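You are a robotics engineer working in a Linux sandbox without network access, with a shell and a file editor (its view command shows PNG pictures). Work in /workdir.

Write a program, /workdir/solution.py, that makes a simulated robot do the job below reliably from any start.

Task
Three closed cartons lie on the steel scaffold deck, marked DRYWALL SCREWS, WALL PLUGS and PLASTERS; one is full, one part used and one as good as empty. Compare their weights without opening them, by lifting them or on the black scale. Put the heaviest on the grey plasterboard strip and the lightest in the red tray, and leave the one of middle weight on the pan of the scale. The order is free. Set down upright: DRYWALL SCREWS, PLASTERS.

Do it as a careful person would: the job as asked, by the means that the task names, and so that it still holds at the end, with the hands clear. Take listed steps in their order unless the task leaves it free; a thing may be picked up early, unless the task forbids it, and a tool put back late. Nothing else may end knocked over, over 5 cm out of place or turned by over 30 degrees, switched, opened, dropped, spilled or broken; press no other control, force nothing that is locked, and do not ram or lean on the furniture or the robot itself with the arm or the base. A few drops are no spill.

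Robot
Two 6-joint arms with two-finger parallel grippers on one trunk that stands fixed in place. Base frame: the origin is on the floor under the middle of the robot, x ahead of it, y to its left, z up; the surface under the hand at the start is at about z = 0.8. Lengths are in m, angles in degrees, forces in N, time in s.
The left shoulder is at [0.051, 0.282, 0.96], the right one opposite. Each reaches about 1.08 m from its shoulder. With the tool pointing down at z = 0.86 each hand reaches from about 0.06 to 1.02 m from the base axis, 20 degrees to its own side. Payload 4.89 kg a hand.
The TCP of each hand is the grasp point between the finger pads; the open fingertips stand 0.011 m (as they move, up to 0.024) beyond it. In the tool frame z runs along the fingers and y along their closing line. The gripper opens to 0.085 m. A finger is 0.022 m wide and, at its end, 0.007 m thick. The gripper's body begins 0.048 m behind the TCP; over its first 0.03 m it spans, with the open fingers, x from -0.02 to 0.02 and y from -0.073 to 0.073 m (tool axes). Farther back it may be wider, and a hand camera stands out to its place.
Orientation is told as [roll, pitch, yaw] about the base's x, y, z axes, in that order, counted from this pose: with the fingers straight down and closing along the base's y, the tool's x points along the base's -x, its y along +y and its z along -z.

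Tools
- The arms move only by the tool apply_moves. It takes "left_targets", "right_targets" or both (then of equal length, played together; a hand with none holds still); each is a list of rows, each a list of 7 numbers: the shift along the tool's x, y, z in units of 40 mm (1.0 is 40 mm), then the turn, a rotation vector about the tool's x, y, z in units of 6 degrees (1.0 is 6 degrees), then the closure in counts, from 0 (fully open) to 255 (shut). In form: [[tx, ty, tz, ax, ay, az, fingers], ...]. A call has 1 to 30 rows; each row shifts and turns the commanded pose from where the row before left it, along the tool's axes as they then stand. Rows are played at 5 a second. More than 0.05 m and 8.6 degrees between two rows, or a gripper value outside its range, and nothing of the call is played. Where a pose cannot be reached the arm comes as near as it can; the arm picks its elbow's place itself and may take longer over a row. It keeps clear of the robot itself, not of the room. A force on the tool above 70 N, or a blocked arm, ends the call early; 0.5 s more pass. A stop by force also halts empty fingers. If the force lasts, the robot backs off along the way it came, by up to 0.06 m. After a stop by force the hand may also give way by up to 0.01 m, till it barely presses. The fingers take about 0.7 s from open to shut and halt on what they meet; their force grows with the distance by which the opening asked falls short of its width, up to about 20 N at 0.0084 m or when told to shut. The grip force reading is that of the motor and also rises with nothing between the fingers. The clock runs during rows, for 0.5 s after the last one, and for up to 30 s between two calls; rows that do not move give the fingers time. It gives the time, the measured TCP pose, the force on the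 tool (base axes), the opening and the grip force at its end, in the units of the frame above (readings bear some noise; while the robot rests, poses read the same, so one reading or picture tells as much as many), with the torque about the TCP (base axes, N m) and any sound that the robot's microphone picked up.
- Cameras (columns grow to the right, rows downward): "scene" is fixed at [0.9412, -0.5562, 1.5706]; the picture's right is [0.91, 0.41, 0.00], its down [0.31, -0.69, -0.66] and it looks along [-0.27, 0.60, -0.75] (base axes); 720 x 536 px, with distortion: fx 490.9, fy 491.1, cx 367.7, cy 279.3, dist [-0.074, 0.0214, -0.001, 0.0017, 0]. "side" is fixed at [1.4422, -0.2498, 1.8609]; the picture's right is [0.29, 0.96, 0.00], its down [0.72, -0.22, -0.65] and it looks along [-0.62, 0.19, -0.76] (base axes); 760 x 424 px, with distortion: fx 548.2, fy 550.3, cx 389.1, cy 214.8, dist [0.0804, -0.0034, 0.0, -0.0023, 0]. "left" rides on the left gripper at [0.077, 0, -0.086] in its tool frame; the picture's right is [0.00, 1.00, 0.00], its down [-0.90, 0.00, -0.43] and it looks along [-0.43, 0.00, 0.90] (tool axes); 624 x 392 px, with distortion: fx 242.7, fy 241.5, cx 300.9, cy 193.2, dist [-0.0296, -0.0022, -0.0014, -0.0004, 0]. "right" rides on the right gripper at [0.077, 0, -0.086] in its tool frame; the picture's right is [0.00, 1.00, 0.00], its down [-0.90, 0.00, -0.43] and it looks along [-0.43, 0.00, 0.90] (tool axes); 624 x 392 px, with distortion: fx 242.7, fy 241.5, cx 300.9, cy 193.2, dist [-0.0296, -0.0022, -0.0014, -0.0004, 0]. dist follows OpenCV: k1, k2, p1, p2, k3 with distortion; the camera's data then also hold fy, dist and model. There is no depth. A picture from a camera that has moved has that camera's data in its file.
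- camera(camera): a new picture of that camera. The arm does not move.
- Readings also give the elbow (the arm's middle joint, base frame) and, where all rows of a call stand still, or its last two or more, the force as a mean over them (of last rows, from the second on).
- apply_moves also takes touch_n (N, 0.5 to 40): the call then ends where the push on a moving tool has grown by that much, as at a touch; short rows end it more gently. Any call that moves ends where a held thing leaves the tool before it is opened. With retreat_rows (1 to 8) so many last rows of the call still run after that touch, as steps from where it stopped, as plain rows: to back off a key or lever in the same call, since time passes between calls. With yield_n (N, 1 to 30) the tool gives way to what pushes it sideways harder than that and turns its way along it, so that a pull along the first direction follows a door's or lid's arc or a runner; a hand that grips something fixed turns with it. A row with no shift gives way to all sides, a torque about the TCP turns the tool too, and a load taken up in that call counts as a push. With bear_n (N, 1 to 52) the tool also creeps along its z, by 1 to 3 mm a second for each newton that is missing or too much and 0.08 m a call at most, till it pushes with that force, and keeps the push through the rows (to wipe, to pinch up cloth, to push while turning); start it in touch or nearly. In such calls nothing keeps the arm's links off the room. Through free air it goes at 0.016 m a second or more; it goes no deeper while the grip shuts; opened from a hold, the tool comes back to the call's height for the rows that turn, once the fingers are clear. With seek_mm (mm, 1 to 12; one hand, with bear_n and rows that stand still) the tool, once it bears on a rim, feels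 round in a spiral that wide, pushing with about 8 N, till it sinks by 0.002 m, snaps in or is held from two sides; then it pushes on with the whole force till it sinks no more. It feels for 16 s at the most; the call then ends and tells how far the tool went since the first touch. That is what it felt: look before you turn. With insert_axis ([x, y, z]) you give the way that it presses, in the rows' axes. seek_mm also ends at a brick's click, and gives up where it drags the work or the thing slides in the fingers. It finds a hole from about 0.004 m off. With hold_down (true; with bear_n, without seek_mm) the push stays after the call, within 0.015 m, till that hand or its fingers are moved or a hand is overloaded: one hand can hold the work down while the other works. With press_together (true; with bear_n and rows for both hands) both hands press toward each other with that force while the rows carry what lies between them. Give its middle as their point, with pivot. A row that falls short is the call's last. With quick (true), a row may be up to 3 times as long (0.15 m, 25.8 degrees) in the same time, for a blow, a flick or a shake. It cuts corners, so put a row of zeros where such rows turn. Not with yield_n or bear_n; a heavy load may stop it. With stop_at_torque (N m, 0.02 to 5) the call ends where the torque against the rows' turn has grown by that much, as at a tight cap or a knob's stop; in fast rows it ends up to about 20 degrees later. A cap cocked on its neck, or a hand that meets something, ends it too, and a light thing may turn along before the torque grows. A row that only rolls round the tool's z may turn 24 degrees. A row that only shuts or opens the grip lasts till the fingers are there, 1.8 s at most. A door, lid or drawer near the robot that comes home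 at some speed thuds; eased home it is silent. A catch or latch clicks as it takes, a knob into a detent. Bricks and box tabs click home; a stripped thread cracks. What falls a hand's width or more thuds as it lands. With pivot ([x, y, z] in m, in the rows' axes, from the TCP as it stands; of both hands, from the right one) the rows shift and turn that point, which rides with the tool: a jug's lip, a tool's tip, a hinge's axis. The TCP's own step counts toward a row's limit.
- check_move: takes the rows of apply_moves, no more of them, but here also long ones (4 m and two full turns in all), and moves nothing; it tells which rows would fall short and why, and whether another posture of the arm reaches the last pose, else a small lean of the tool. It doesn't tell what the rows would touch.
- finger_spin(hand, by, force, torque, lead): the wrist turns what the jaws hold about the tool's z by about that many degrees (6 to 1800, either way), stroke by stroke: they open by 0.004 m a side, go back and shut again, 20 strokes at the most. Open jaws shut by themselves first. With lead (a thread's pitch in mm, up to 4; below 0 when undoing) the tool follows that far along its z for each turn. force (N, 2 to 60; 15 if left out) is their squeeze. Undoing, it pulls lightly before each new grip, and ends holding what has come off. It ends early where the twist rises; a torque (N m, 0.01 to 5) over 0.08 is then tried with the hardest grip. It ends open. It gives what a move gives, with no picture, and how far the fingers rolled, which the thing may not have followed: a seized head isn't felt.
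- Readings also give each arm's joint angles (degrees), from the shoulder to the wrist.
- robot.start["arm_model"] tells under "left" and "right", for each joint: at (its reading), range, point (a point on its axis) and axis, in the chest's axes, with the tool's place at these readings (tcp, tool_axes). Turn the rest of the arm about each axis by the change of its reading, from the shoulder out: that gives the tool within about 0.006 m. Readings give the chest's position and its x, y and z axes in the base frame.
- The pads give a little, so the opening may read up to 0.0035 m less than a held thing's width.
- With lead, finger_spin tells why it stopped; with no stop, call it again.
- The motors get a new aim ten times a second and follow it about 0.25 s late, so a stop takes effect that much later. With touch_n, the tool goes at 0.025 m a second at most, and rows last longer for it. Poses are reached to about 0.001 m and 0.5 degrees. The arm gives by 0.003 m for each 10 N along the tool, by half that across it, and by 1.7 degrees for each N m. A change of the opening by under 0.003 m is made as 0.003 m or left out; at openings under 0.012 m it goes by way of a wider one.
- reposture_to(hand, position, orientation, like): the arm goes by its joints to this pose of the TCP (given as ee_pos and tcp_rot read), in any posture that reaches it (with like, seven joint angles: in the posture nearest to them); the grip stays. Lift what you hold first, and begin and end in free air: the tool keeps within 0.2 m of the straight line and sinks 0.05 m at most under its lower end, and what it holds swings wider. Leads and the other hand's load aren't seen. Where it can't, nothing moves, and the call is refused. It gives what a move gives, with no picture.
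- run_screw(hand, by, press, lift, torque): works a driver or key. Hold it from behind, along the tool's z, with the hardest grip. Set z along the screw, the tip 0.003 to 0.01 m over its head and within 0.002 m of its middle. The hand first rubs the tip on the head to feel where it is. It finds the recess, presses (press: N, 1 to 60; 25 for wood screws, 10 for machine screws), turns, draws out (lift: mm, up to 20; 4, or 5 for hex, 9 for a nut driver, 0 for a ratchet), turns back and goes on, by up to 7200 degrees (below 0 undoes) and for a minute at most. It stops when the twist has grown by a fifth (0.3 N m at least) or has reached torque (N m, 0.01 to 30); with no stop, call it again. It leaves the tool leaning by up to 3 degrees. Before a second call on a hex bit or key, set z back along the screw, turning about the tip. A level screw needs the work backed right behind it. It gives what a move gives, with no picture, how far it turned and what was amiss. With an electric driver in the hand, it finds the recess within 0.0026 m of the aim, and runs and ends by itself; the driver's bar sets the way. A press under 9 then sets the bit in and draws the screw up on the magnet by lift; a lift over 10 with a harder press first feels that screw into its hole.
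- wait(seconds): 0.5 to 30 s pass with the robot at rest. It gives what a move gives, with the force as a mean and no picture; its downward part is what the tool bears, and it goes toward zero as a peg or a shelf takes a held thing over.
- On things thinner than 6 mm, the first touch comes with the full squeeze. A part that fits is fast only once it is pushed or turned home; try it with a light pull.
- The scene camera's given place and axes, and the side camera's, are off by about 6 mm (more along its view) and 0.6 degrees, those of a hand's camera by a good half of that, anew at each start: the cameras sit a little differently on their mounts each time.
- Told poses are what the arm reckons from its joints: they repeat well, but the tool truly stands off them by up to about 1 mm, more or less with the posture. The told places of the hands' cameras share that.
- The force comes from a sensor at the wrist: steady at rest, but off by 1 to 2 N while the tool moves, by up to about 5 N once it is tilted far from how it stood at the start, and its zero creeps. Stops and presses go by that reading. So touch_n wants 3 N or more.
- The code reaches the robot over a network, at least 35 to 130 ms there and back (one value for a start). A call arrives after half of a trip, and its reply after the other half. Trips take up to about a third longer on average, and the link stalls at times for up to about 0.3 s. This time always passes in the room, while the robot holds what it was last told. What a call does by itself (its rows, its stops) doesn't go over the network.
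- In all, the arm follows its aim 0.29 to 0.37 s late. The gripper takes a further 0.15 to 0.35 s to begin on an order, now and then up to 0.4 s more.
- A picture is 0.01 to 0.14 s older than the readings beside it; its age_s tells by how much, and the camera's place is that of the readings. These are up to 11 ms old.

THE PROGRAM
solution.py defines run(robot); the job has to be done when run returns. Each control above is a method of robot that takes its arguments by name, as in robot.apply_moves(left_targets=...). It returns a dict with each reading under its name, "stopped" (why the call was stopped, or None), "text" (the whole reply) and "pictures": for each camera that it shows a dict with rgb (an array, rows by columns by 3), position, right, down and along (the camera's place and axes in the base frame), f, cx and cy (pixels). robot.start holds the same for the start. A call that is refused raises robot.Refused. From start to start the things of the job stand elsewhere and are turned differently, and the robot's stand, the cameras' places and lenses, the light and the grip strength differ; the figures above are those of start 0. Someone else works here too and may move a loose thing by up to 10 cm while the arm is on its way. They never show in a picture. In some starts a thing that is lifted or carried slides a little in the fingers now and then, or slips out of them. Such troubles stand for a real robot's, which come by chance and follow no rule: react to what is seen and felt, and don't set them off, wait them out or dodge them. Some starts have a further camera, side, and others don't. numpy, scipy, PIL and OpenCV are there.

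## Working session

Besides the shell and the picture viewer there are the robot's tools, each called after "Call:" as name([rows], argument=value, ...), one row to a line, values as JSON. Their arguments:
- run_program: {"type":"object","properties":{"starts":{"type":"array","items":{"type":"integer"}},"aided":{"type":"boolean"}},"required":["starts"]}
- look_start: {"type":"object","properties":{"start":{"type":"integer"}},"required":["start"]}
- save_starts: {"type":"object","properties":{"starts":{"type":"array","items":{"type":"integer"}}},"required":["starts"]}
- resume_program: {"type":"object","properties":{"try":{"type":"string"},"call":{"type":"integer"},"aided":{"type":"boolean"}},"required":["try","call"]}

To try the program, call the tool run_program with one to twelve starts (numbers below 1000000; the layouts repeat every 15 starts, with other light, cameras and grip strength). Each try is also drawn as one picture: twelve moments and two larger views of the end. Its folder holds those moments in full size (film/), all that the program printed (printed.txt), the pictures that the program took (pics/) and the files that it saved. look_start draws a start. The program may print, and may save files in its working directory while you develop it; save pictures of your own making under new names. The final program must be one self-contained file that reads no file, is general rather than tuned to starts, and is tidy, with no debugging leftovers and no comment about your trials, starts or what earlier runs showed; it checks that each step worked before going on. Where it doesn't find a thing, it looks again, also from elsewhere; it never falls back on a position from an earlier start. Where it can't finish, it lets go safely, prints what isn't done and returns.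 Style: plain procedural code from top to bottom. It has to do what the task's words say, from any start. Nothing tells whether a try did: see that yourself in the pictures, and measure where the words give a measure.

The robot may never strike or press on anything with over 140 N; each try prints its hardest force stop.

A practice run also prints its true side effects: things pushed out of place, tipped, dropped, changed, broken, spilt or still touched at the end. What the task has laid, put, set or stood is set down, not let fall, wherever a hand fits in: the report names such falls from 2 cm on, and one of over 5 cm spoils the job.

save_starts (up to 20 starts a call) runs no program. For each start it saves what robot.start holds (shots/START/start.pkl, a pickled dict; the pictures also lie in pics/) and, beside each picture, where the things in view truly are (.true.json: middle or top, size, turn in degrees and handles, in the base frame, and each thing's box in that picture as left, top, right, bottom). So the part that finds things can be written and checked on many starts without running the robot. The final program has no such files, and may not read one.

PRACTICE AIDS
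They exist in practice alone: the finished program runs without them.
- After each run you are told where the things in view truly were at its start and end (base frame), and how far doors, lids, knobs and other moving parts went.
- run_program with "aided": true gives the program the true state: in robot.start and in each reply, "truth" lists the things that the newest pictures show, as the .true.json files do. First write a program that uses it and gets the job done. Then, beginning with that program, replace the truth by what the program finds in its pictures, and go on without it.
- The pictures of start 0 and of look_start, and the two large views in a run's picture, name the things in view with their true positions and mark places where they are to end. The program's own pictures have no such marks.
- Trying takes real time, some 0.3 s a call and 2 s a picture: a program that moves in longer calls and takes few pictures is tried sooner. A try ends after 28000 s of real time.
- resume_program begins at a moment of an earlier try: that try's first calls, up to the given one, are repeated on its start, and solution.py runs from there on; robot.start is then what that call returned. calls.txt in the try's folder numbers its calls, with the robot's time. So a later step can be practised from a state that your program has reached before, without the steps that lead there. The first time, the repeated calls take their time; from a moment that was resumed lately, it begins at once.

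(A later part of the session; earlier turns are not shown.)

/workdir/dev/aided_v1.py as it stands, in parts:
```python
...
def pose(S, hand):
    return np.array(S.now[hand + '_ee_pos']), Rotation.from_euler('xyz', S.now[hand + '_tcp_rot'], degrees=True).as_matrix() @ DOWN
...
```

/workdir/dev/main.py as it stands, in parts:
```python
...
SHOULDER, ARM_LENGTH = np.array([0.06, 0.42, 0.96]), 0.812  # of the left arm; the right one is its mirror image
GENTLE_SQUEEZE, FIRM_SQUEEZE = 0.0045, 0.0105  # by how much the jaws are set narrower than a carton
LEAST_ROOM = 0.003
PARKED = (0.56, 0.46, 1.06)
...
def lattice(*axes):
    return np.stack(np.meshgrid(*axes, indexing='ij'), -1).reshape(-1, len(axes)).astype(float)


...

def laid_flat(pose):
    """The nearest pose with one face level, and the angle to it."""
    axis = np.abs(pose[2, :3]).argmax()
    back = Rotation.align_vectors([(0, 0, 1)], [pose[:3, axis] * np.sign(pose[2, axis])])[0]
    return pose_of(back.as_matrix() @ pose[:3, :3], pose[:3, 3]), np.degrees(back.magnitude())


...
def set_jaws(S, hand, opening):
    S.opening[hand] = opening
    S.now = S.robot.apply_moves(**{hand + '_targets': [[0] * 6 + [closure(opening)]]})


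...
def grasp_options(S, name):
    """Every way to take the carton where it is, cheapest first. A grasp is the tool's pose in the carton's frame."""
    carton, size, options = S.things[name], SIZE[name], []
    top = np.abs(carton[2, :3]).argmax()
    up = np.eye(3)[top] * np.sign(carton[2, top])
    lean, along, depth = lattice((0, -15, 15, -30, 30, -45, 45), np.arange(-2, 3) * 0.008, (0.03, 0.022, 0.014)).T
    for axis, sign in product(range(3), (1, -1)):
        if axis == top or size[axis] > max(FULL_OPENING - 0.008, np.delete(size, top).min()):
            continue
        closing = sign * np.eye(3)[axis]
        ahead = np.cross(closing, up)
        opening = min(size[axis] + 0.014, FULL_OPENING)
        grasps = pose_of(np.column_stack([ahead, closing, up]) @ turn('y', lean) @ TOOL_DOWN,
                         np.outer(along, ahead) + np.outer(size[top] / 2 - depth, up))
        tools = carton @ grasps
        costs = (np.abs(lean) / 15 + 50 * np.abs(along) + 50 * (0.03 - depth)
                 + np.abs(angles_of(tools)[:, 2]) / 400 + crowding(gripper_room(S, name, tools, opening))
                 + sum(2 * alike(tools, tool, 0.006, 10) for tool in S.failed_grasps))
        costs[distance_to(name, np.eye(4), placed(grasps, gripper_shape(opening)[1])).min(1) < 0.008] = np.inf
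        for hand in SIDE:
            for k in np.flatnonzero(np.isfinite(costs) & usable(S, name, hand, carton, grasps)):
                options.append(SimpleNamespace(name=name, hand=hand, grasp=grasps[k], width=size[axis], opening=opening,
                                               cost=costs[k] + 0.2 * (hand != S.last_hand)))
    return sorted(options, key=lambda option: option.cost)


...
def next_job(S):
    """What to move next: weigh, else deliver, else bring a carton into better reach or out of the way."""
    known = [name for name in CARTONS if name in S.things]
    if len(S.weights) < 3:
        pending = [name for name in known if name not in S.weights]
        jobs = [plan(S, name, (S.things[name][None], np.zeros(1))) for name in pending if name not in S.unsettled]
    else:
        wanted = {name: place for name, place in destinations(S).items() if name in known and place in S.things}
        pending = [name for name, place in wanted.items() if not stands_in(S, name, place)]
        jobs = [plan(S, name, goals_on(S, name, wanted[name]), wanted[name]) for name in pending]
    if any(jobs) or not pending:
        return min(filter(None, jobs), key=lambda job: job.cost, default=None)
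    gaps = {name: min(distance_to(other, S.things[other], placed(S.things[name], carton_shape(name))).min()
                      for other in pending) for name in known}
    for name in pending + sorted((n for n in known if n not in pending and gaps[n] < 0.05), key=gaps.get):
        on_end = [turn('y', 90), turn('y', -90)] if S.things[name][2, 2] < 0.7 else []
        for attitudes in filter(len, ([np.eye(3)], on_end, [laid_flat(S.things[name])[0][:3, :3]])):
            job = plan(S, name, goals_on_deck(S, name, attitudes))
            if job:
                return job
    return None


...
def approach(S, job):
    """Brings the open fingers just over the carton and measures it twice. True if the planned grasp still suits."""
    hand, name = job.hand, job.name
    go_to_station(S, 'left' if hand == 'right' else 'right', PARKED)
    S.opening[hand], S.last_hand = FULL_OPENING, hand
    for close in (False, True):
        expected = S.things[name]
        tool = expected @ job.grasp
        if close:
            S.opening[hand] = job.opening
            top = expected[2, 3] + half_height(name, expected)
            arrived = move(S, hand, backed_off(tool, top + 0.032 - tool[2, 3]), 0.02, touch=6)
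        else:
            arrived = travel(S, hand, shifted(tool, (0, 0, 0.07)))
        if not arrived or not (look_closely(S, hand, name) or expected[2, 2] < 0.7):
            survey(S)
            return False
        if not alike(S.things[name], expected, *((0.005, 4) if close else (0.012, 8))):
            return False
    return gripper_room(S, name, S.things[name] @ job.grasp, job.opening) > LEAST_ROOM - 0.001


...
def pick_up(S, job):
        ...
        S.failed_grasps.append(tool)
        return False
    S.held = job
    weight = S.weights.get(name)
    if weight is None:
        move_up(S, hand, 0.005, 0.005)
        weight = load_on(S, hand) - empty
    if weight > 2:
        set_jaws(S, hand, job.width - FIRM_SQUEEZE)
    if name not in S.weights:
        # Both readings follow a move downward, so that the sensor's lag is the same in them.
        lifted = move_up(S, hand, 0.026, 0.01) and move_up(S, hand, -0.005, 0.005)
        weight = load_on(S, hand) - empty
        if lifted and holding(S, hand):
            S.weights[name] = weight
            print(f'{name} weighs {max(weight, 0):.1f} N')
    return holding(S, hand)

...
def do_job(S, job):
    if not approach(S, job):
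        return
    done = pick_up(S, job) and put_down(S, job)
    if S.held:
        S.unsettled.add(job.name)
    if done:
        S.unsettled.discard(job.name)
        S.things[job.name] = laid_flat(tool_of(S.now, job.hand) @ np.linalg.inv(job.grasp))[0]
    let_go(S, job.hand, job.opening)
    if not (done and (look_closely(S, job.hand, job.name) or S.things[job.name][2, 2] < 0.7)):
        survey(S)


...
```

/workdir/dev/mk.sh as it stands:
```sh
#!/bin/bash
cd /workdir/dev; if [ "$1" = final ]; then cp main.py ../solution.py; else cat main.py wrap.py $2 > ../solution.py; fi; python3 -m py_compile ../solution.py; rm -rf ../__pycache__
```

Call:
run_program(starts=[32,43], aided=true)

```text
start 32: the program ran to its end; ended at 255 s after 143 calls; force stops 0; side effects: none; picture: runs/006_start32/film.png
truly, at the start (base frame, m): drywall screw box middle [0.489, 0.012, 0.84], turned 129.0 degrees; plasterboard strip middle [0.773, 0.028, 0.81], turned -122.0 degrees; plaster box middle [0.469, 0.148, 0.83], turned 15.0 degrees; reject tray middle [0.78, -0.24, 0.825], turned 0.0 degrees; wall plug box middle [0.585, -0.137, 0.83], turned -91.0 degrees; bench scale pan top [0.57, 0.338, 0.818], turned 0.0 degrees; bench scale middle [0.57, 0.32, 0.809], turned 0.0 degrees; grinder wheel middle [0.585, -0.298, 0.851], turned to -0.0 degrees (shut 0.0, open 360.0); bench scale tare button middle [0.625, 0.234, 0.819], slid to -0.0 (shut 0.0, open 0.002); angle grinder switch middle [0.494, -0.398, 0.877], turned to -0.0 degrees (shut 0.0, open 60.0); angle grinder middle [0.496, -0.417, 0.836], turned 67.0 degrees; screwdriver direction switch middle [0.768, 0.431, 0.855], turned to -0.0 degrees (shut 0.0, open 60.0); cordless screwdriver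 chuck middle [0.696, 0.478, 0.824], turned to -0.0 degrees (shut 0.0, open 360.0); cordless screwdriver run button middle [0.775, 0.457, 0.824], slid to -0.0 (shut 0.0, open 0.004); cordless screwdriver middle [0.794, 0.443, 0.824], turned 144.0 degrees; grinding disc middle [0.672, -0.427, 0.803], turned 30.0 degrees
truly, at the end (base frame, m): drywall screw box middle [0.77, 0.026, 0.856], turned -121.0 degrees; plasterboard strip middle [0.773, 0.028, 0.81], turned -122.0 degrees; plaster box middle [0.783, -0.239, 0.834], turned 1.0 degrees; reject tray middle [0.78, -0.24, 0.825], turned 0.0 degrees; wall plug box middle [0.576, 0.339, 0.848], turned -91.0 degrees; bench scale pan top [0.57, 0.338, 0.818], turned 0.0 degrees; grinder wheel middle [0.585, -0.298, 0.851], turned to -0.0 degrees (shut 0.0, open 360.0); angle grinder switch middle [0.494, -0.398, 0.877], turned to -0.0 degrees (shut 0.0, open 60.0); bench scale tare button middle [0.625, 0.234, 0.819], slid to -0.0 (shut 0.0, open 0.002); bench scale middle [0.57, 0.32, 0.809], turned 0.0 degrees; angle grinder middle [0.496, -0.417, 0.836], turned 67.0 degrees; screwdriver direction switch middle [0.768, 0.431, 0.855], turned to -0.0 degrees (shut 0.0, open 60.0); grinding disc middle [0.672, -0.427, 0.803], turned 30.0 degrees; cordless screwdriver chuck middle [0.696, 0.478, 0.824], turned to -0.0 degrees (shut 0.0, open 360.0); steel square middle [0.76, -0.064, 0.802], turned -22.0 degrees; battery pack middle [0.436, -0.523, 0.845], turned 67.0 degrees
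truly, parts that move: grinder wheel turns from 0 (shut) to 360 (open) degrees: -0 at the start, -0 to -0 on the way, -0 at the end; bench scale tare button slides from 0 (shut) to 2 (open) mm: -0 at the start, -0 to -0 on the way, -0 at the end; angle grinder switch turns from 0 (shut) to 60 (open) degrees: -0 at the start, -0 to -0 on the way, -0 at the end; screwdriver direction switch turns from 0 (shut) to 60 (open) degrees: -0 at the start, -0 to -0 on the way, -0 at the end; cordless screwdriver chuck turns from 0 (shut) to 360 (open) degrees: -0 at the start, -0 to -0 on the way, -0 at the end; cordless screwdriver run button slides from 0 (shut) to 4 (open) mm: -0 at the start, -0 to -0 on the way, -0 at the end; pack A catch turns from 0 (shut) to 28 (open) degrees: -0 at the start, -0 to -0 on the way, -0 at the end
. ] y-0.8 t0/1 | WALL P [-0.6  1.1  0. ] y-0.7 t0/0 0.4s
  119 217.2 r move<pick_up [0.4711, 0.1479, 0.8923] [0.0, 0.0, 14.1] F [-0.6, -0.1, 0.4] w 0.054 0.1   
  120 221.1 r move<pick_up [0.4712, 0.148, 0.8303] [0.0, 0.0, 14.1] F [-0.5, -0.1, 0.5] w 0.054 0.1   
  121 222.4 r load_on<pick_up [0.4712, 0.148, 0.8304] [0.0, 0.0, 14.1] F [-0.5, 0.0, 0.5] w 0.054 0.1   
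  122 224.3 r set_jaws<pick_up [0.4711, 0.148, 0.8308] [0.0, -0.1, 14.0] F [-0.9, -0.4, 2.8] w 0.0399 20.2   
  123 226.6 r move<travel<put_down [0.4712, 0.1482, 0.9406] [0.0, 0.0, 14.1] F [-0.4, -0.3, -0.6] w 0.0399 20.2 held [2. 0. 1.] tilt 0  
  124 231.3 r move<travel<put_down [0.7846, -0.2399, 0.9399] [-0.3, -0.1, 0.8] F [-0.6, 0.0, -0.2] w 0.0395 19.7 held [2. 1. 1.] tilt 0  
UPDATE_PLACES False red tr [ 3.9 -0.4  0. ] y0.4 t0/0 0.3s
  128 236.9 r move<lower [0.7847, -0.2397, 0.8452] [-0.3, -0.1, 0.8] F [-0.4, 0.0, -0.3] w 0.0395 19.6 held [2. 1. 1.] tilt 0  
  129 239.3 r move<lower [0.7856, -0.2397, 0.8349] [-0.2, -0.2, 0.8] F [-0.4, -0.5, 1.1] w 0.0395 19.6 held [3. 1. 1.] tilt 0 stopped in row 9 (right hand): the force on the tool changed by as muc 
LOWER -0.0001 0.0s
  130 240.6 r set_jaws<let_go<do_job [0.7844, -0.2401, 0.8351] [0.2, 0.1, 0.8] F [-0.2, 0.0, 0.6] w 0.0543 0.0 held [1. 1. 1.] tilt 0  
  131 242.7 r move<let_go<do_job [0.7846, -0.24, 0.9002] [0.2, 0.1, 0.8] F [-0.4, -0.1, -0.3] w 0.0543 0.1   
LOOK_CLOSELY True PLASTE [ 1.3 -0.9  1. ] y-0.6 t0/0 | DRYWAL [1.  1.3 0. ] y-0.8 t0/1 | WALL P [-0.6  1.1  0. ] y-0.7 t0/0 0.5s
NEXT_JOB None 0.0s
  133 244.7 r move<travel<go_to_station [0.7847, -0.24, 0.9239] [0.2, 0.1, 0.8] F [-0.2, -0.3, -0.1] w 0.0851 0.1   
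  134 247.0 r move<travel<go_to_station [0.7796, -0.2189, 1.1195] [-0.2, 0.0, -0.1] F [-0.7, -0.4, -0.2] w 0.0851 0.0   
  136 249.9 l move<travel<go_to_station [0.78, 0.2199, 1.1207] [0.0, 0.1, -0.2] F [-0.2, 0.1, 0.4] w 0.0847 0.1   
  138 252.2 r move<travel<go_to_station [0.5598, -0.2196, 1.1498] [-0.1, 0.0, -0.1] F [-0.1, 0.0, 0.2] w 0.0851 0.0   
  140 254.6 l move<travel<go_to_station [0.5603, 0.2191, 1.1495] [-0.1, -0.1, 0.4] F [0.1, -0.4, -0.6] w 0.0847 0.0   
SURVEY DRYWAL [-0.7  0.5  0. ] y-0.3 t0/1 | WALL P [ 1.4 -1.   0. ] y-0.6 t0/0 | PLASTE [ 0.4 -0.5  1. ] y-0.4 t0/0 | plaste [-0.7 -1.3 -2. ] y0.8 t0/1 | scale [4.6 1.3 0. ] y-1.1 t0/0 | red tr [ 3.9 -0.4  0. ] y0.4 t0/0 11.6s
NEXT_JOB None 0.0s
DRYWALL SCREWS stands on the plasterboard strip
WALL PLUGS stands on the scale
PLASTERS stands on the red tray

start 43: the program ran to its end; ended at 279 s after 157 calls; force stops 0; side effects: none; picture: runs/006_start43/film.png
truly, at the start (base frame, m): drywall screw box middle [0.615, -0.007, 0.84], turned -140.0 degrees; plasterboard strip middle [0.873, -0.022, 0.81], turned -122.0 degrees; plaster box middle [0.65, 0.1, 0.83], turned 0.0 degrees; reject tray middle [0.88, -0.29, 0.825], turned 0.0 degrees; wall plug box middle [0.63, -0.183, 0.83], turned 117.0 degrees; bench scale pan top [0.67, 0.288, 0.818], turned 0.0 degrees; grinder wheel middle [0.685, -0.348, 0.851], turned to -0.0 degrees (shut 0.0, open 360.0); angle grinder switch middle [0.594, -0.448, 0.877], turned to -0.0 degrees (shut 0.0, open 60.0); angle grinder middle [0.596, -0.467, 0.836], turned 67.0 degrees; bench scale middle [0.67, 0.27, 0.809], turned 0.0 degrees; bench scale tare button middle [0.725, 0.184, 0.819], slid to -0.0 (shut 0.0, open 0.002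); steel square middle [0.86, -0.114, 0.802], turned -22.0 degrees; grinding disc middle [0.772, -0.477, 0.803], turned 30.0 degrees; battery pack middle [0.536, -0.573, 0.845], turned 67.0 degrees
truly, at the end (base frame, m): drywall screw box middle [0.872, -0.022, 0.856], turned -121.0 degrees; plasterboard strip middle [0.873, -0.022, 0.81], turned -122.0 degrees; plaster box middle [0.884, -0.289, 0.834], turned 1.0 degrees; reject tray middle [0.88, -0.29, 0.825], turned 0.0 degrees; wall plug box middle [0.672, 0.291, 0.848], turned 90.0 degrees; bench scale pan top [0.67, 0.288, 0.818], turned 0.0 degrees; grinder wheel middle [0.685, -0.348, 0.851], turned to -0.0 degrees (shut 0.0, open 360.0); angle grinder switch middle [0.594, -0.448, 0.877], turned to -0.0 degrees (shut 0.0, open 60.0); bench scale middle [0.67, 0.27, 0.809], turned 0.0 degrees; bench scale tare button middle [0.725, 0.184, 0.819], slid to -0.0 (shut 0.0, open 0.002); angle grinder middle [0.596, -0.467, 0.836], turned 67.0 degrees
truly, parts that move: grinder wheel turns from 0 (shut) to 360 (open) degrees: -0 at the start, -0 to -0 on the way, -0 at the end; angle grinder switch turns from 0 (shut) to 60 (open) degrees: -0 at the start, -0 to -0 on the way, -0 at the end; bench scale tare button slides from 0 (shut) to 2 (open) mm: -0 at the start, -0 to -0 on the way, -0 at the end; screwdriver direction switch turns from 0 (shut) to 60 (open) degrees: -0 at the start, -0 to -0 on the way, -0 at the end; cordless screwdriver chuck turns from 0 (shut) to 360 (open) degrees: -0 at the start, -0 to -0 on the way, -0 at the end; cordless screwdriver run button slides from 0 (shut) to 4 (open) mm: -0 at the start, -0 to -0 on the way, -0 at the end; pack A catch turns from 0 (shut) to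 28 (open) degrees: -0 at the start, -0 to -0 on the way, -0 at the end

  133 244.2 l move<pick_up [0.6285, -0.184, 0.8302] [0.2, -0.2, -63.4] F [-0.5, -0.4, -0.3] w 0.0851 0.0   
  134 245.6 l load_on<pick_up [0.6285, -0.184, 0.8303] [0.2, -0.2, -63.4] F [-0.5, -0.5, -0.3] w 0.0851 0.1   
  135 247.1 l set_jaws<pick_up [0.6286, -0.1839, 0.8303] [-0.3, 0.2, -63.3] F [0.1, 0.3, -0.4] w 0.0743 10.9   
  136 248.4 l set_jaws<pick_up [0.6286, -0.1838, 0.8304] [-0.2, 0.2, -63.3] F [-1.6, 0.4, 0.5] w 0.0736 21.1 held [ 0. -1.  0.] tilt 0  
  137 250.5 l move<travel<put_down [0.6285, -0.1837, 0.9199] [-0.3, 0.2, -63.3] F [-0.3, -0.1, -6.3] w 0.0736 21.1 held [-0. -1.  1.] tilt 0  
  138 255.0 l move<travel<put_down [0.6716, 0.2916, 0.9199] [0.0, -0.2, -90.1] F [-0.5, -0.1, -5.4] w 0.0736 21.4 held [0. 0. 1.] tilt 0  
UPDATE_PLACES False scale [2.1 4.1 0. ] y-0.2 t0/0 0.3s
  142 259.5 l move<lower [0.6722, 0.2914, 0.857] [0.3, 0.0, -90.1] F [-0.8, -0.8, -5.0] w 0.0736 20.9 held [ 1. -0. -0.] tilt 1  
  143 261.6 l move<lower [0.6719, 0.2915, 0.8491] [0.3, 0.0, -90.1] F [-0.5, -1.0, -4.9] w 0.0736 21.1 held [-0.  0.  1.] tilt 1 stopped in row 8 (left hand): the force on the tool changed by as much 
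LOWER 0.0011 0.0s
  144 262.9 l set_jaws<let_go<do_job [0.672, 0.2916, 0.8493] [0.3, 0.0, -90.1] F [-0.6, -0.9, -0.3] w 0.0851 0.0 held [-1. -0.  1.] tilt 0  
  145 265.0 l move<let_go<do_job [0.6714, 0.2916, 0.9146] [0.3, 0.0, -90.1] F [-0.9, 0.4, -1.1] w 0.0851 0.1   
LOOK_CLOSELY True WALL P [-0.7  0.1  0. ] y0.0 t0/0 | DRYWAL [1.8 2.3 0. ] y0.2 t0/1 | PLASTE [-0.3 -0.1  1. ] y-0.6 t0/0 0.3s
NEXT_JOB None 0.0s
  147 266.9 l move<travel<go_to_station [0.6713, 0.2914, 0.9271] [0.3, 0.0, -90.1] F [-0.9, 0.2, -0.8] w 0.0851 0.2   
  148 270.8 l move<travel<go_to_station [0.7803, 0.2202, 1.1191] [-0.1, -0.1, -0.2] F [-0.3, -0.8, -0.5] w 0.0851 0.1   
  150 273.8 r move<travel<go_to_station [0.7798, -0.2196, 1.1194] [0.1, -0.2, -0.2] F [0.4, -0.6, 0.7] w 0.0851 0.1   
  152 276.2 l move<travel<go_to_station [0.5601, 0.219, 1.1508] [0.0, 0.3, 0.3] F [0.0, 0.0, -0.8] w 0.0851 0.0   
  154 278.6 r move<travel<go_to_station [0.5601, -0.2209, 1.1513] [-0.1, 0.1, 0.3] F [-0.4, 0.2, 0.5] w 0.0851 0.1   
SURVEY DRYWAL [-0.3  3.3  0. ] y1.1 t0/1 | WALL P [0.9 1.3 0. ] y-0.0 t0/0 | PLASTE [-1.2 -0.8  1. ] y-0.5 t0/0 | plaste [-0.1  0.8 -2. ] y1.5 t0/1 | scale [2.1 4.1 0. ] y-0.2 t0/0 | red tr [ 1.5 -0.2  0. ] y0.3 t0/0 11.6s
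NEXT_JOB None 0.0s
DRYWALL SCREWS stands on the plasterboard strip
WALL PLUGS stands on the scale
PLASTERS stands on the red tray
```

```bash
cd /workdir; for s in 32 43; do echo == $s; grep -E "set_jaws<pick|weighs|NEXT|False|LOWER|SURVEY|LOOK" runs/006_start$s/printed.txt | sed 's/set_jaws<pick_up.* F /jaws /; s/| [A-Z]\{4\}.*//' | cut -c1-150; done
```

```text
== 32
SURVEY DRYWAL [3.1 1.2 0. ] y-0.3 t0/0 
NEXT_JOB DRYWALL SCREWS right -> None goal [0.492 0.013 0.84 ] tool [  0.   0. -51.] cost 0.13 grasp [0.   0.   0.01] room 0.0344 0.0s
LOOK_CLOSELY True DRYWAL [ 2.8 -2.2  0. ] y-0.7 t0/0 
APPROACH False 0.4s
NEXT_JOB PLASTERS right -> None goal [0.472 0.145 0.83 ] tool [ 0.  0. 15.] cost 0.04 grasp [0. 0. 0.] room 0.0104 0.0s
LOOK_CLOSELY True PLASTE [1.8 0.1 0. ] y-0.3 t0/0 
LOOK_CLOSELY True PLASTE [ 2.5 -0.   0. ] y-0.2 t0/0 
  21 43.8 r jaws [-0.4, -0.3, 3.3] w 0.0399 22.6   
PLASTERS weighs 0.6 N
LOWER 0.0007 0.0s
LOOK_CLOSELY True PLASTE [1.8 0.4 0. ] y-0.9 t0/0 
NEXT_JOB DRYWALL SCREWS right -> None goal [0.542 0.008 0.84 ] tool [  0.   0. -49.] cost 0.12 grasp [0.   0.   0.01] room 0.0344 0.0s
LOOK_CLOSELY True DRYWAL [ 3.  -2.7  0. ] y-0.7 t0/0 
LOOK_CLOSELY True DRYWAL [ 3.2 -2.8 -0. ] y-0.7 t0/0 
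  40 75.2 r jaws [-1.1, -1.6, 4.7] w 0.0745 20.7   
  43 79.2 r jaws [-0.3, 0.1, -10.8] w 0.0733 38.9 held [ 4. -1.  0.] tilt 0  
DRYWALL SCREWS weighs 11.0 N
LOWER 0.0002 0.0s
LOOK_CLOSELY True DRYWAL [ 2.7 -2.9  0. ] y-1.0 t0/0 
NEXT_JOB WALL PLUGS right -> None goal [ 0.587 -0.139  0.83 ] tool [ 0.  0. 89.] cost 0.22 grasp [0. 0. 0.] room 0.0144 0.0s
LOOK_CLOSELY True WALL P [-1.7  0.3  0. ] y-0.7 t0/0 
LOOK_CLOSELY True WALL P [-1.6  0.2  0. ] y-0.8 t0/0 
  60 110.0 r jaws [0.0, 0.1, -0.3] w 0.0741 19.1   
  63 114.5 r jaws [-0.4, 0.0, -5.1] w 0.0726 35.9 held [-0.  0.  1.] tilt 0  
WALL PLUGS weighs 4.9 N
LOWER 0.0010 0.0s
LOOK_CLOSELY True WALL P [-1.9  0.6  0. ] y-1.0 t0/0 
NEXT_JOB DRYWALL SCREWS right -> plasterboard strip goal [0.772 0.027 0.856] tool [ 0.  0. 59.] cost 0.71 grasp [0.   0.   0.01] room 0.0344 0.1s
LOOK_CLOSELY True DRYWAL [ 2.7 -2.7  0. ] y-1.0 t0/0 
LOOK_CLOSELY True DRYWAL [ 2.7 -3.   0. ] y-1.0 t0/0 
  80 144.8 r jaws [-0.4, -0.1, 0.2] w 0.0741 18.8   
  81 146.0 r jaws [0.9, 1.4, 0.6] w 0.0737 38.6 held [ 5. -0.  0.] tilt 0  
UPDATE_PLACES False plaste [-0.7 -1.3 -2. ] y0.8 t0/1 0.2s
LOWER 0.0012 0.0s
LOOK_CLOSELY True DRYWAL [1.  1.3 0. ] y-0.8 t0/1 
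NEXT_JOB WALL PLUGS left -> scale goal [0.575 0.339 0.848] tool [ 0.  0. 89.] cost 0.90 grasp [0. 0. 0.] room 0.0144 0.0s
LOOK_CLOSELY True WALL P [-1.2  0.4  0. ] y-1.1 t0/0 
LOOK_CLOSELY True WALL P [-1.3  0.1  0. ] y-1.1 t0/0 
  101 184.0 l jaws [1.6, 0.6, 1.2] w 0.0733 15.8   
  102 185.3 l jaws [-1.8, -0.3, 3.5] w 0.0726 37.4 held [-0.  0.  1.] tilt 0  
UPDATE_PLACES False scale [4.6 1.3 0. ] y-1.1 t0/0 0.3s
LOWER 0.0021 0.0s
LOOK_CLOSELY True WALL P [-0.6  1.1  0. ] y-0.7 t0/0 
NEXT_JOB PLASTERS right -> red tray goal [ 0.784 -0.24   0.835] tool [0. 0. 0.] cost 0.94 grasp [0. 0. 0.] room 0.0104 0.0s
LOOK_CLOSELY True PLASTE [1.7 0.3 0. ] y-0.8 t0/0 
LOOK_CLOSELY True PLASTE [1.8 0.3 0. ] y-0.9 t0/0 
  122 224.3 r jaws [-0.9, -0.4, 2.8] w 0.0399 20.2   
UPDATE_PLACES False red tr [ 3.9 -0.4  0. ] y0.4 t0/0 0.3s
LOWER -0.0001 0.0s
LOOK_CLOSELY True PLASTE [ 1.3 -0.9  1. ] y-0.6 t0/0 
NEXT_JOB None 0.0s
SURVEY DRYWAL [-0.7  0.5  0. ] y-0.3 t0/1 
NEXT_JOB None 0.0s
== 43
SURVEY DRYWAL [-0.3  2.9  0. ] y0.2 t0/0 
NEXT_JOB DRYWALL SCREWS right -> None goal [ 0.615 -0.004  0.84 ] tool [ 0.  0. 40.] cost 0.10 grasp [0.   0.   0.01] room 0.0344 0.0s
LOOK_CLOSELY True DRYWAL [1.8 1.7 0. ] y0.2 t0/0 
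LOOK_CLOSELY True DRYWAL [2.1 2.1 0. ] y0.3 t0/0 
  19 39.7 r jaws [-0.7, 1.7, 1.1] w 0.0743 11.0   
  22 43.9 r jaws [0.3, 0.4, -9.0] w 0.0736 21.0 held [ 2. -0. -1.] tilt 0  
DRYWALL SCREWS weighs 10.8 N
LOWER 0.0000 0.0s
LOOK_CLOSELY True DRYWAL [1.8 1.6 0. ] y0.1 t0/0 
NEXT_JOB WALL PLUGS right -> None goal [ 0.632 -0.181  0.83 ] tool [  0.   0. -63.] cost 0.16 grasp [0. 0. 0.] room 0.0144 0.0s
LOOK_CLOSELY True WALL P [-1.6 -0.2  0. ] y0.1 t0/0 
LOOK_CLOSELY True WALL P [-1.2 -0.3  0. ] y0.1 t0/0 
  39 73.9 r jaws [-0.2, 0.5, 2.2] w 0.0743 10.6   
  42 78.1 r jaws [0.0, 0.4, -5.3] w 0.0736 20.9 held [-1. -0. -0.] tilt 0  
WALL PLUGS weighs 5.3 N
LOWER 0.0002 0.0s
LOOK_CLOSELY True WALL P [-0.9 -0.   0. ] y0.0 t0/0 
NEXT_JOB DRYWALL SCREWS right -> None goal [ 0.615 -0.03   0.84 ] tool [ 0.  0. 30.] cost 0.16 grasp [0.   0.   0.01] room 0.0344 0.3s
LOOK_CLOSELY True DRYWAL [1.8 1.5 0. ] y0.2 t0/0 
LOOK_CLOSELY True DRYWAL [1.5 1.5 0. ] y0.1 t0/0 
  59 108.5 r jaws [-0.2, -1.4, 0.7] w 0.0743 13.2   
  60 110.0 r jaws [-0.5, -1.4, 2.2] w 0.0741 21.5 held [ 2. -0.  0.] tilt 0  
LOWER 0.0006 0.0s
LOOK_CLOSELY True DRYWAL [2.3 1.6 0. ] y-0.6 t0/0 
NEXT_JOB PLASTERS right -> None goal [0.651 0.1   0.83 ] tool [ 0.  0. -0.] cost 1.17 grasp [0. 0. 0.] room 0.0057 0.0s
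LOOK_CLOSELY True PLASTE [ 0.8 -0.4  0. ] y-0.3 t0/0 
LOOK_CLOSELY True PLASTE [ 1.  -0.5 -0. ] y-0.4 t0/0 
  76 140.8 r jaws [-0.1, 0.2, 0.1] w 0.0407 12.5   
PLASTERS weighs 1.1 N
LOWER -0.0005 0.0s
LOOK_CLOSELY True PLASTE [ 0.9 -0.9  0. ] y-0.6 t0/0 
NEXT_JOB DRYWALL SCREWS right -> plasterboard strip goal [ 0.873 -0.021  0.856] tool [  0. -15.  60.] cost 1.43 grasp [0.   0.   0.01] room 0.0236 0.1
LOOK_CLOSELY True DRYWAL [2.  1.7 0. ] y-0.6 t0/0 
LOOK_CLOSELY True DRYWAL [2.3 2.  0. ] y-0.6 t0/0 
  95 173.2 r jaws [-1.0, -1.0, 6.5] w 0.0747 13.3   
  96 174.8 r jaws [-0.5, 0.4, 8.0] w 0.0741 20.5 held [ 3. -0.  3.] tilt 0  
UPDATE_PLACES False plaste [-0.1  0.8 -2. ] y1.5 t0/1 0.2s
LOWER 0.0044 0.0s
LOOK_CLOSELY True DRYWAL [1.8 2.3 0. ] y0.2 t0/1 
NEXT_JOB PLASTERS right -> red tray goal [ 0.881 -0.29   0.835] tool [0. 0. 0.] cost 0.62 grasp [0. 0. 0.] room 0.0104 0.0s
LOOK_CLOSELY True PLASTE [ 0.1 -0.8  0. ] y-0.6 t0/0 
LOOK_CLOSELY True PLASTE [ 0.7 -0.8  0. ] y-0.6 t0/0 
  115 207.6 r jaws [-0.8, 0.5, 3.1] w 0.04 13.1   
UPDATE_PLACES False red tr [ 1.5 -0.2  0. ] y0.3 t0/0 0.3s
LOWER 0.0003 0.0s
LOOK_CLOSELY True PLASTE [-0.3 -0.1  1. ] y-0.6 t0/0 
NEXT_JOB WALL PLUGS left -> scale goal [0.672 0.292 0.848] tool [  0.   0. -90.] cost 0.93 grasp [0. 0. 0.] room 0.0144 0.0s
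LOOK_CLOSELY True WALL P [ 0.5 -0.2  0. ] y0.0 t0/0 
LOOK_CLOSELY True WALL P [ 0.2 -0.1  0. ] y-0.1 t0/0 
  135 247.1 l jaws [0.1, 0.3, -0.4] w 0.0743 10.9   
  136 248.4 l jaws [-1.6, 0.4, 0.5] w 0.0736 21.1 held [ 0. -1.  0.] tilt 0  
UPDATE_PLACES False scale [2.1 4.1 0. ] y-0.2 t0/0 0.3s
LOWER 0.0011 0.0s
LOOK_CLOSELY True WALL P [-0.7  0.1  0. ] y0.0 t0/0 
NEXT_JOB None 0.0s
SURVEY DRYWAL [-0.3  3.3  0. ] y1.1 t0/1 
NEXT_JOB None 0.0s
```

View /workdir/runs/006_start43/film.png

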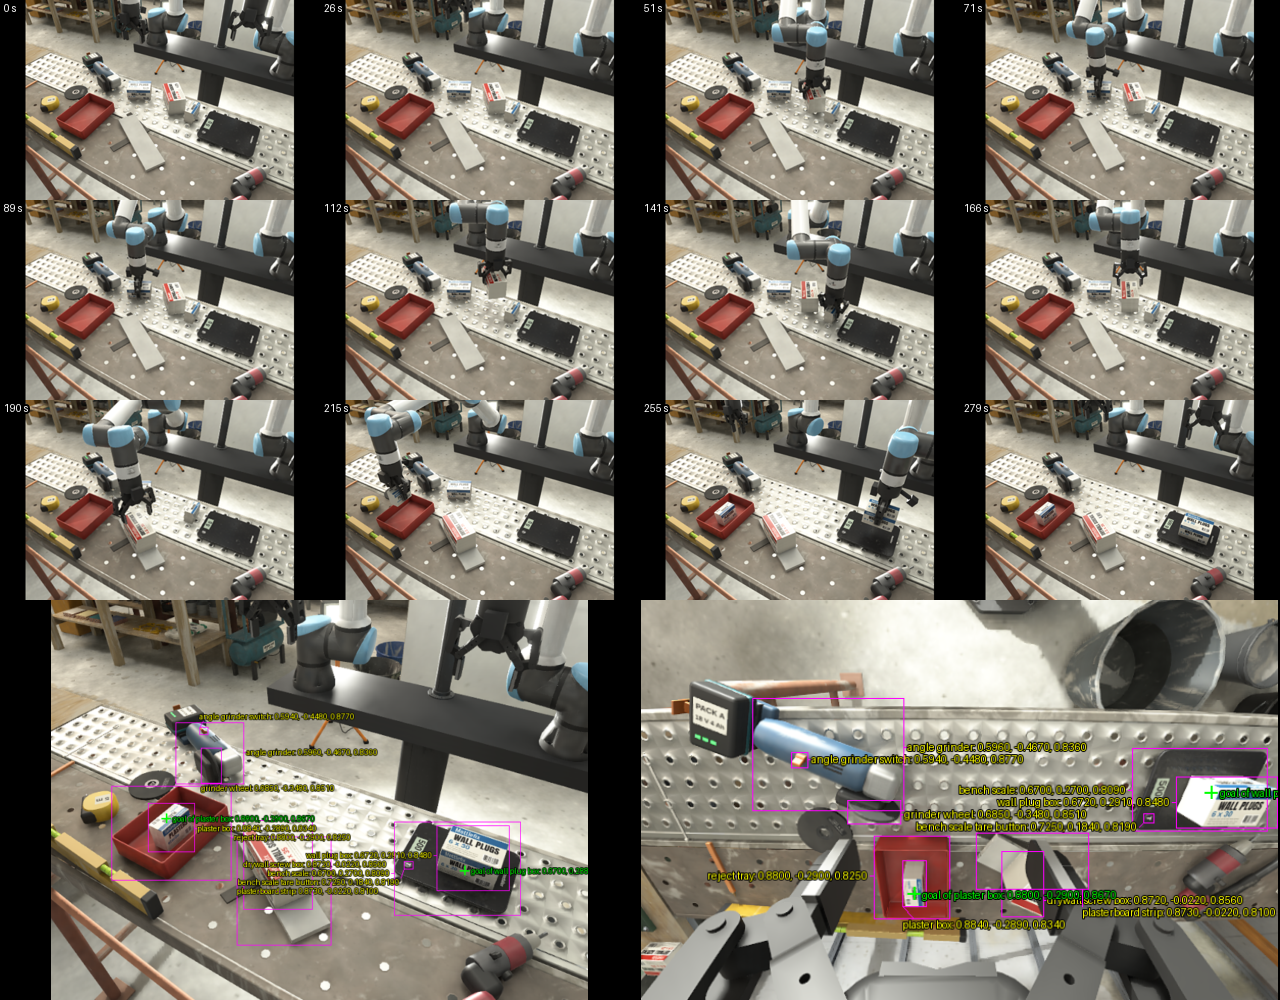

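```bash
cd /workdir/dev && python3 - <<'E'
s=open('main.py').read()
s=s.replace("GENTLE_SQUEEZE, FIRM_SQUEEZE = 0.0045, 0.0105  # by how much the jaws are set narrower than a carton\nLEAST_ROOM = 0.003",
"GENTLE_SQUEEZE = 0.003  # by how much the jaws are first set narrower than a carton\nFIRM_GRIP = 25  # N, for a carton with something in it\nLEAST_ROOM = 0.004")
s=s.replace("""        set_jaws(S, hand, job.width - FIRM_SQUEEZE)
""","""        force, squeeze = S.now[hand + '_grasp_force'], S.now[hand + '_width'] - S.opening[hand]
        further = np.clip(0.001 + squeeze * (FIRM_GRIP / max(force, 1) - 1), 0.003, 0.009)
        set_jaws(S, hand, S.opening[hand] - further)
""")
s=s.replace("""    lean, along, depth = lattice((0, -15, 15, -30, 30, -45, 45), np.arange(-2, 3) * 0.008, (0.03, 0.022, 0.014)).T
""","""    steepest = 45 if is_tipped(carton) else 30
    lean, along, depth = lattice(range(-steepest, steepest + 1, 15), np.arange(-2, 3) * 0.008, (0.03, 0.022, 0.014)).T
""")
s=s.replace("S.things[name][2, 2] < 0.7","is_tipped(S.things[name])").replace("expected[2, 2] < 0.7","is_tipped(expected)").replace("S.things[job.name][2, 2] < 0.7","is_tipped(S.things[job.name])")
s=s.replace('''def laid_flat(pose):''','''def is_tipped(pose):
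    return pose[2, 2] < 0.7


def laid_flat(pose):''')
open('main.py','w').write(s)
w=open('wrap.py').read()
w=w.replace("_T={};","_F=open('trace.txt','w'); _print=print\ndef print(*a):\n    _print(*a,file=_F,flush=True)\n    if str(a[0]).startswith(('Not','Stopped')): _print(*a)\n_T={};")
open('wrap.py','w').write(w)
E
cat > tr.sh <<'E'
#!/bin/bash
# short digest of runs
for d in "$@"; do echo "== $d"; grep -E "!!|weighs|NEXT|False|stopped in|Not|Stopped|MISSING|\['" $d/trace.txt | grep -v "UPDATE_PLACES False" | grep -v "move<lower" | grep -v "NEXT_JOB None" | sed 's/ grasp .*room/ room/; s/DRYWALL //; s/NEXT_JOB //; s/plasterboard //' | cut -c1-200; done
E
chmod +x tr.sh; python3 t5.py | grep -A6 -E "layout (9|13)$" | cut -c1-120; ./mk.sh dev
```

```text
layout 9
   DRYWAL left  plaste cost 0.4 room 34 along 0 depth 30 lean 0 yaw 16->58 [-0.  0.]
   WALL P left  scale  cost 0.7 room 14 along 0 depth 30 lean 0 yaw 80->90 [0. 0.]
   PLASTE left  SPOT   cost 0.2 room 10 along 0 depth 30 lean 0 yaw -31->-30 [0.746 0.13 ]
   PLASTE right red tr cost 3.0 room 10 along 0 depth 30 lean 0 yaw -30->0 [0. 0.]
   done [True, True, True] 0.4s
layout 10
--
layout 13
   DRYWAL right SPOT   cost 0.2 room 34 along 0 depth 30 lean 0 yaw 40->30 [ 0.615 -0.03 ]
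   PLASTE right weigh  cost 0.7 room 7 along 0 depth 30 lean 0 yaw 0->0 
   DRYWAL right plaste cost 1.4 room 23 along 0 depth 30 lean -15 yaw 30->58 [0. 0.]
   PLASTE right red tr cost 0.6 room 10 along 0 depth 30 lean 0 yaw 0->0 [0. 0.]
   WALL P left  scale  cost 0.9 room 14 along 0 depth 30 lean 0 yaw -63->-90 [0. 0.]
   done [True, True, True] 0.6s
```

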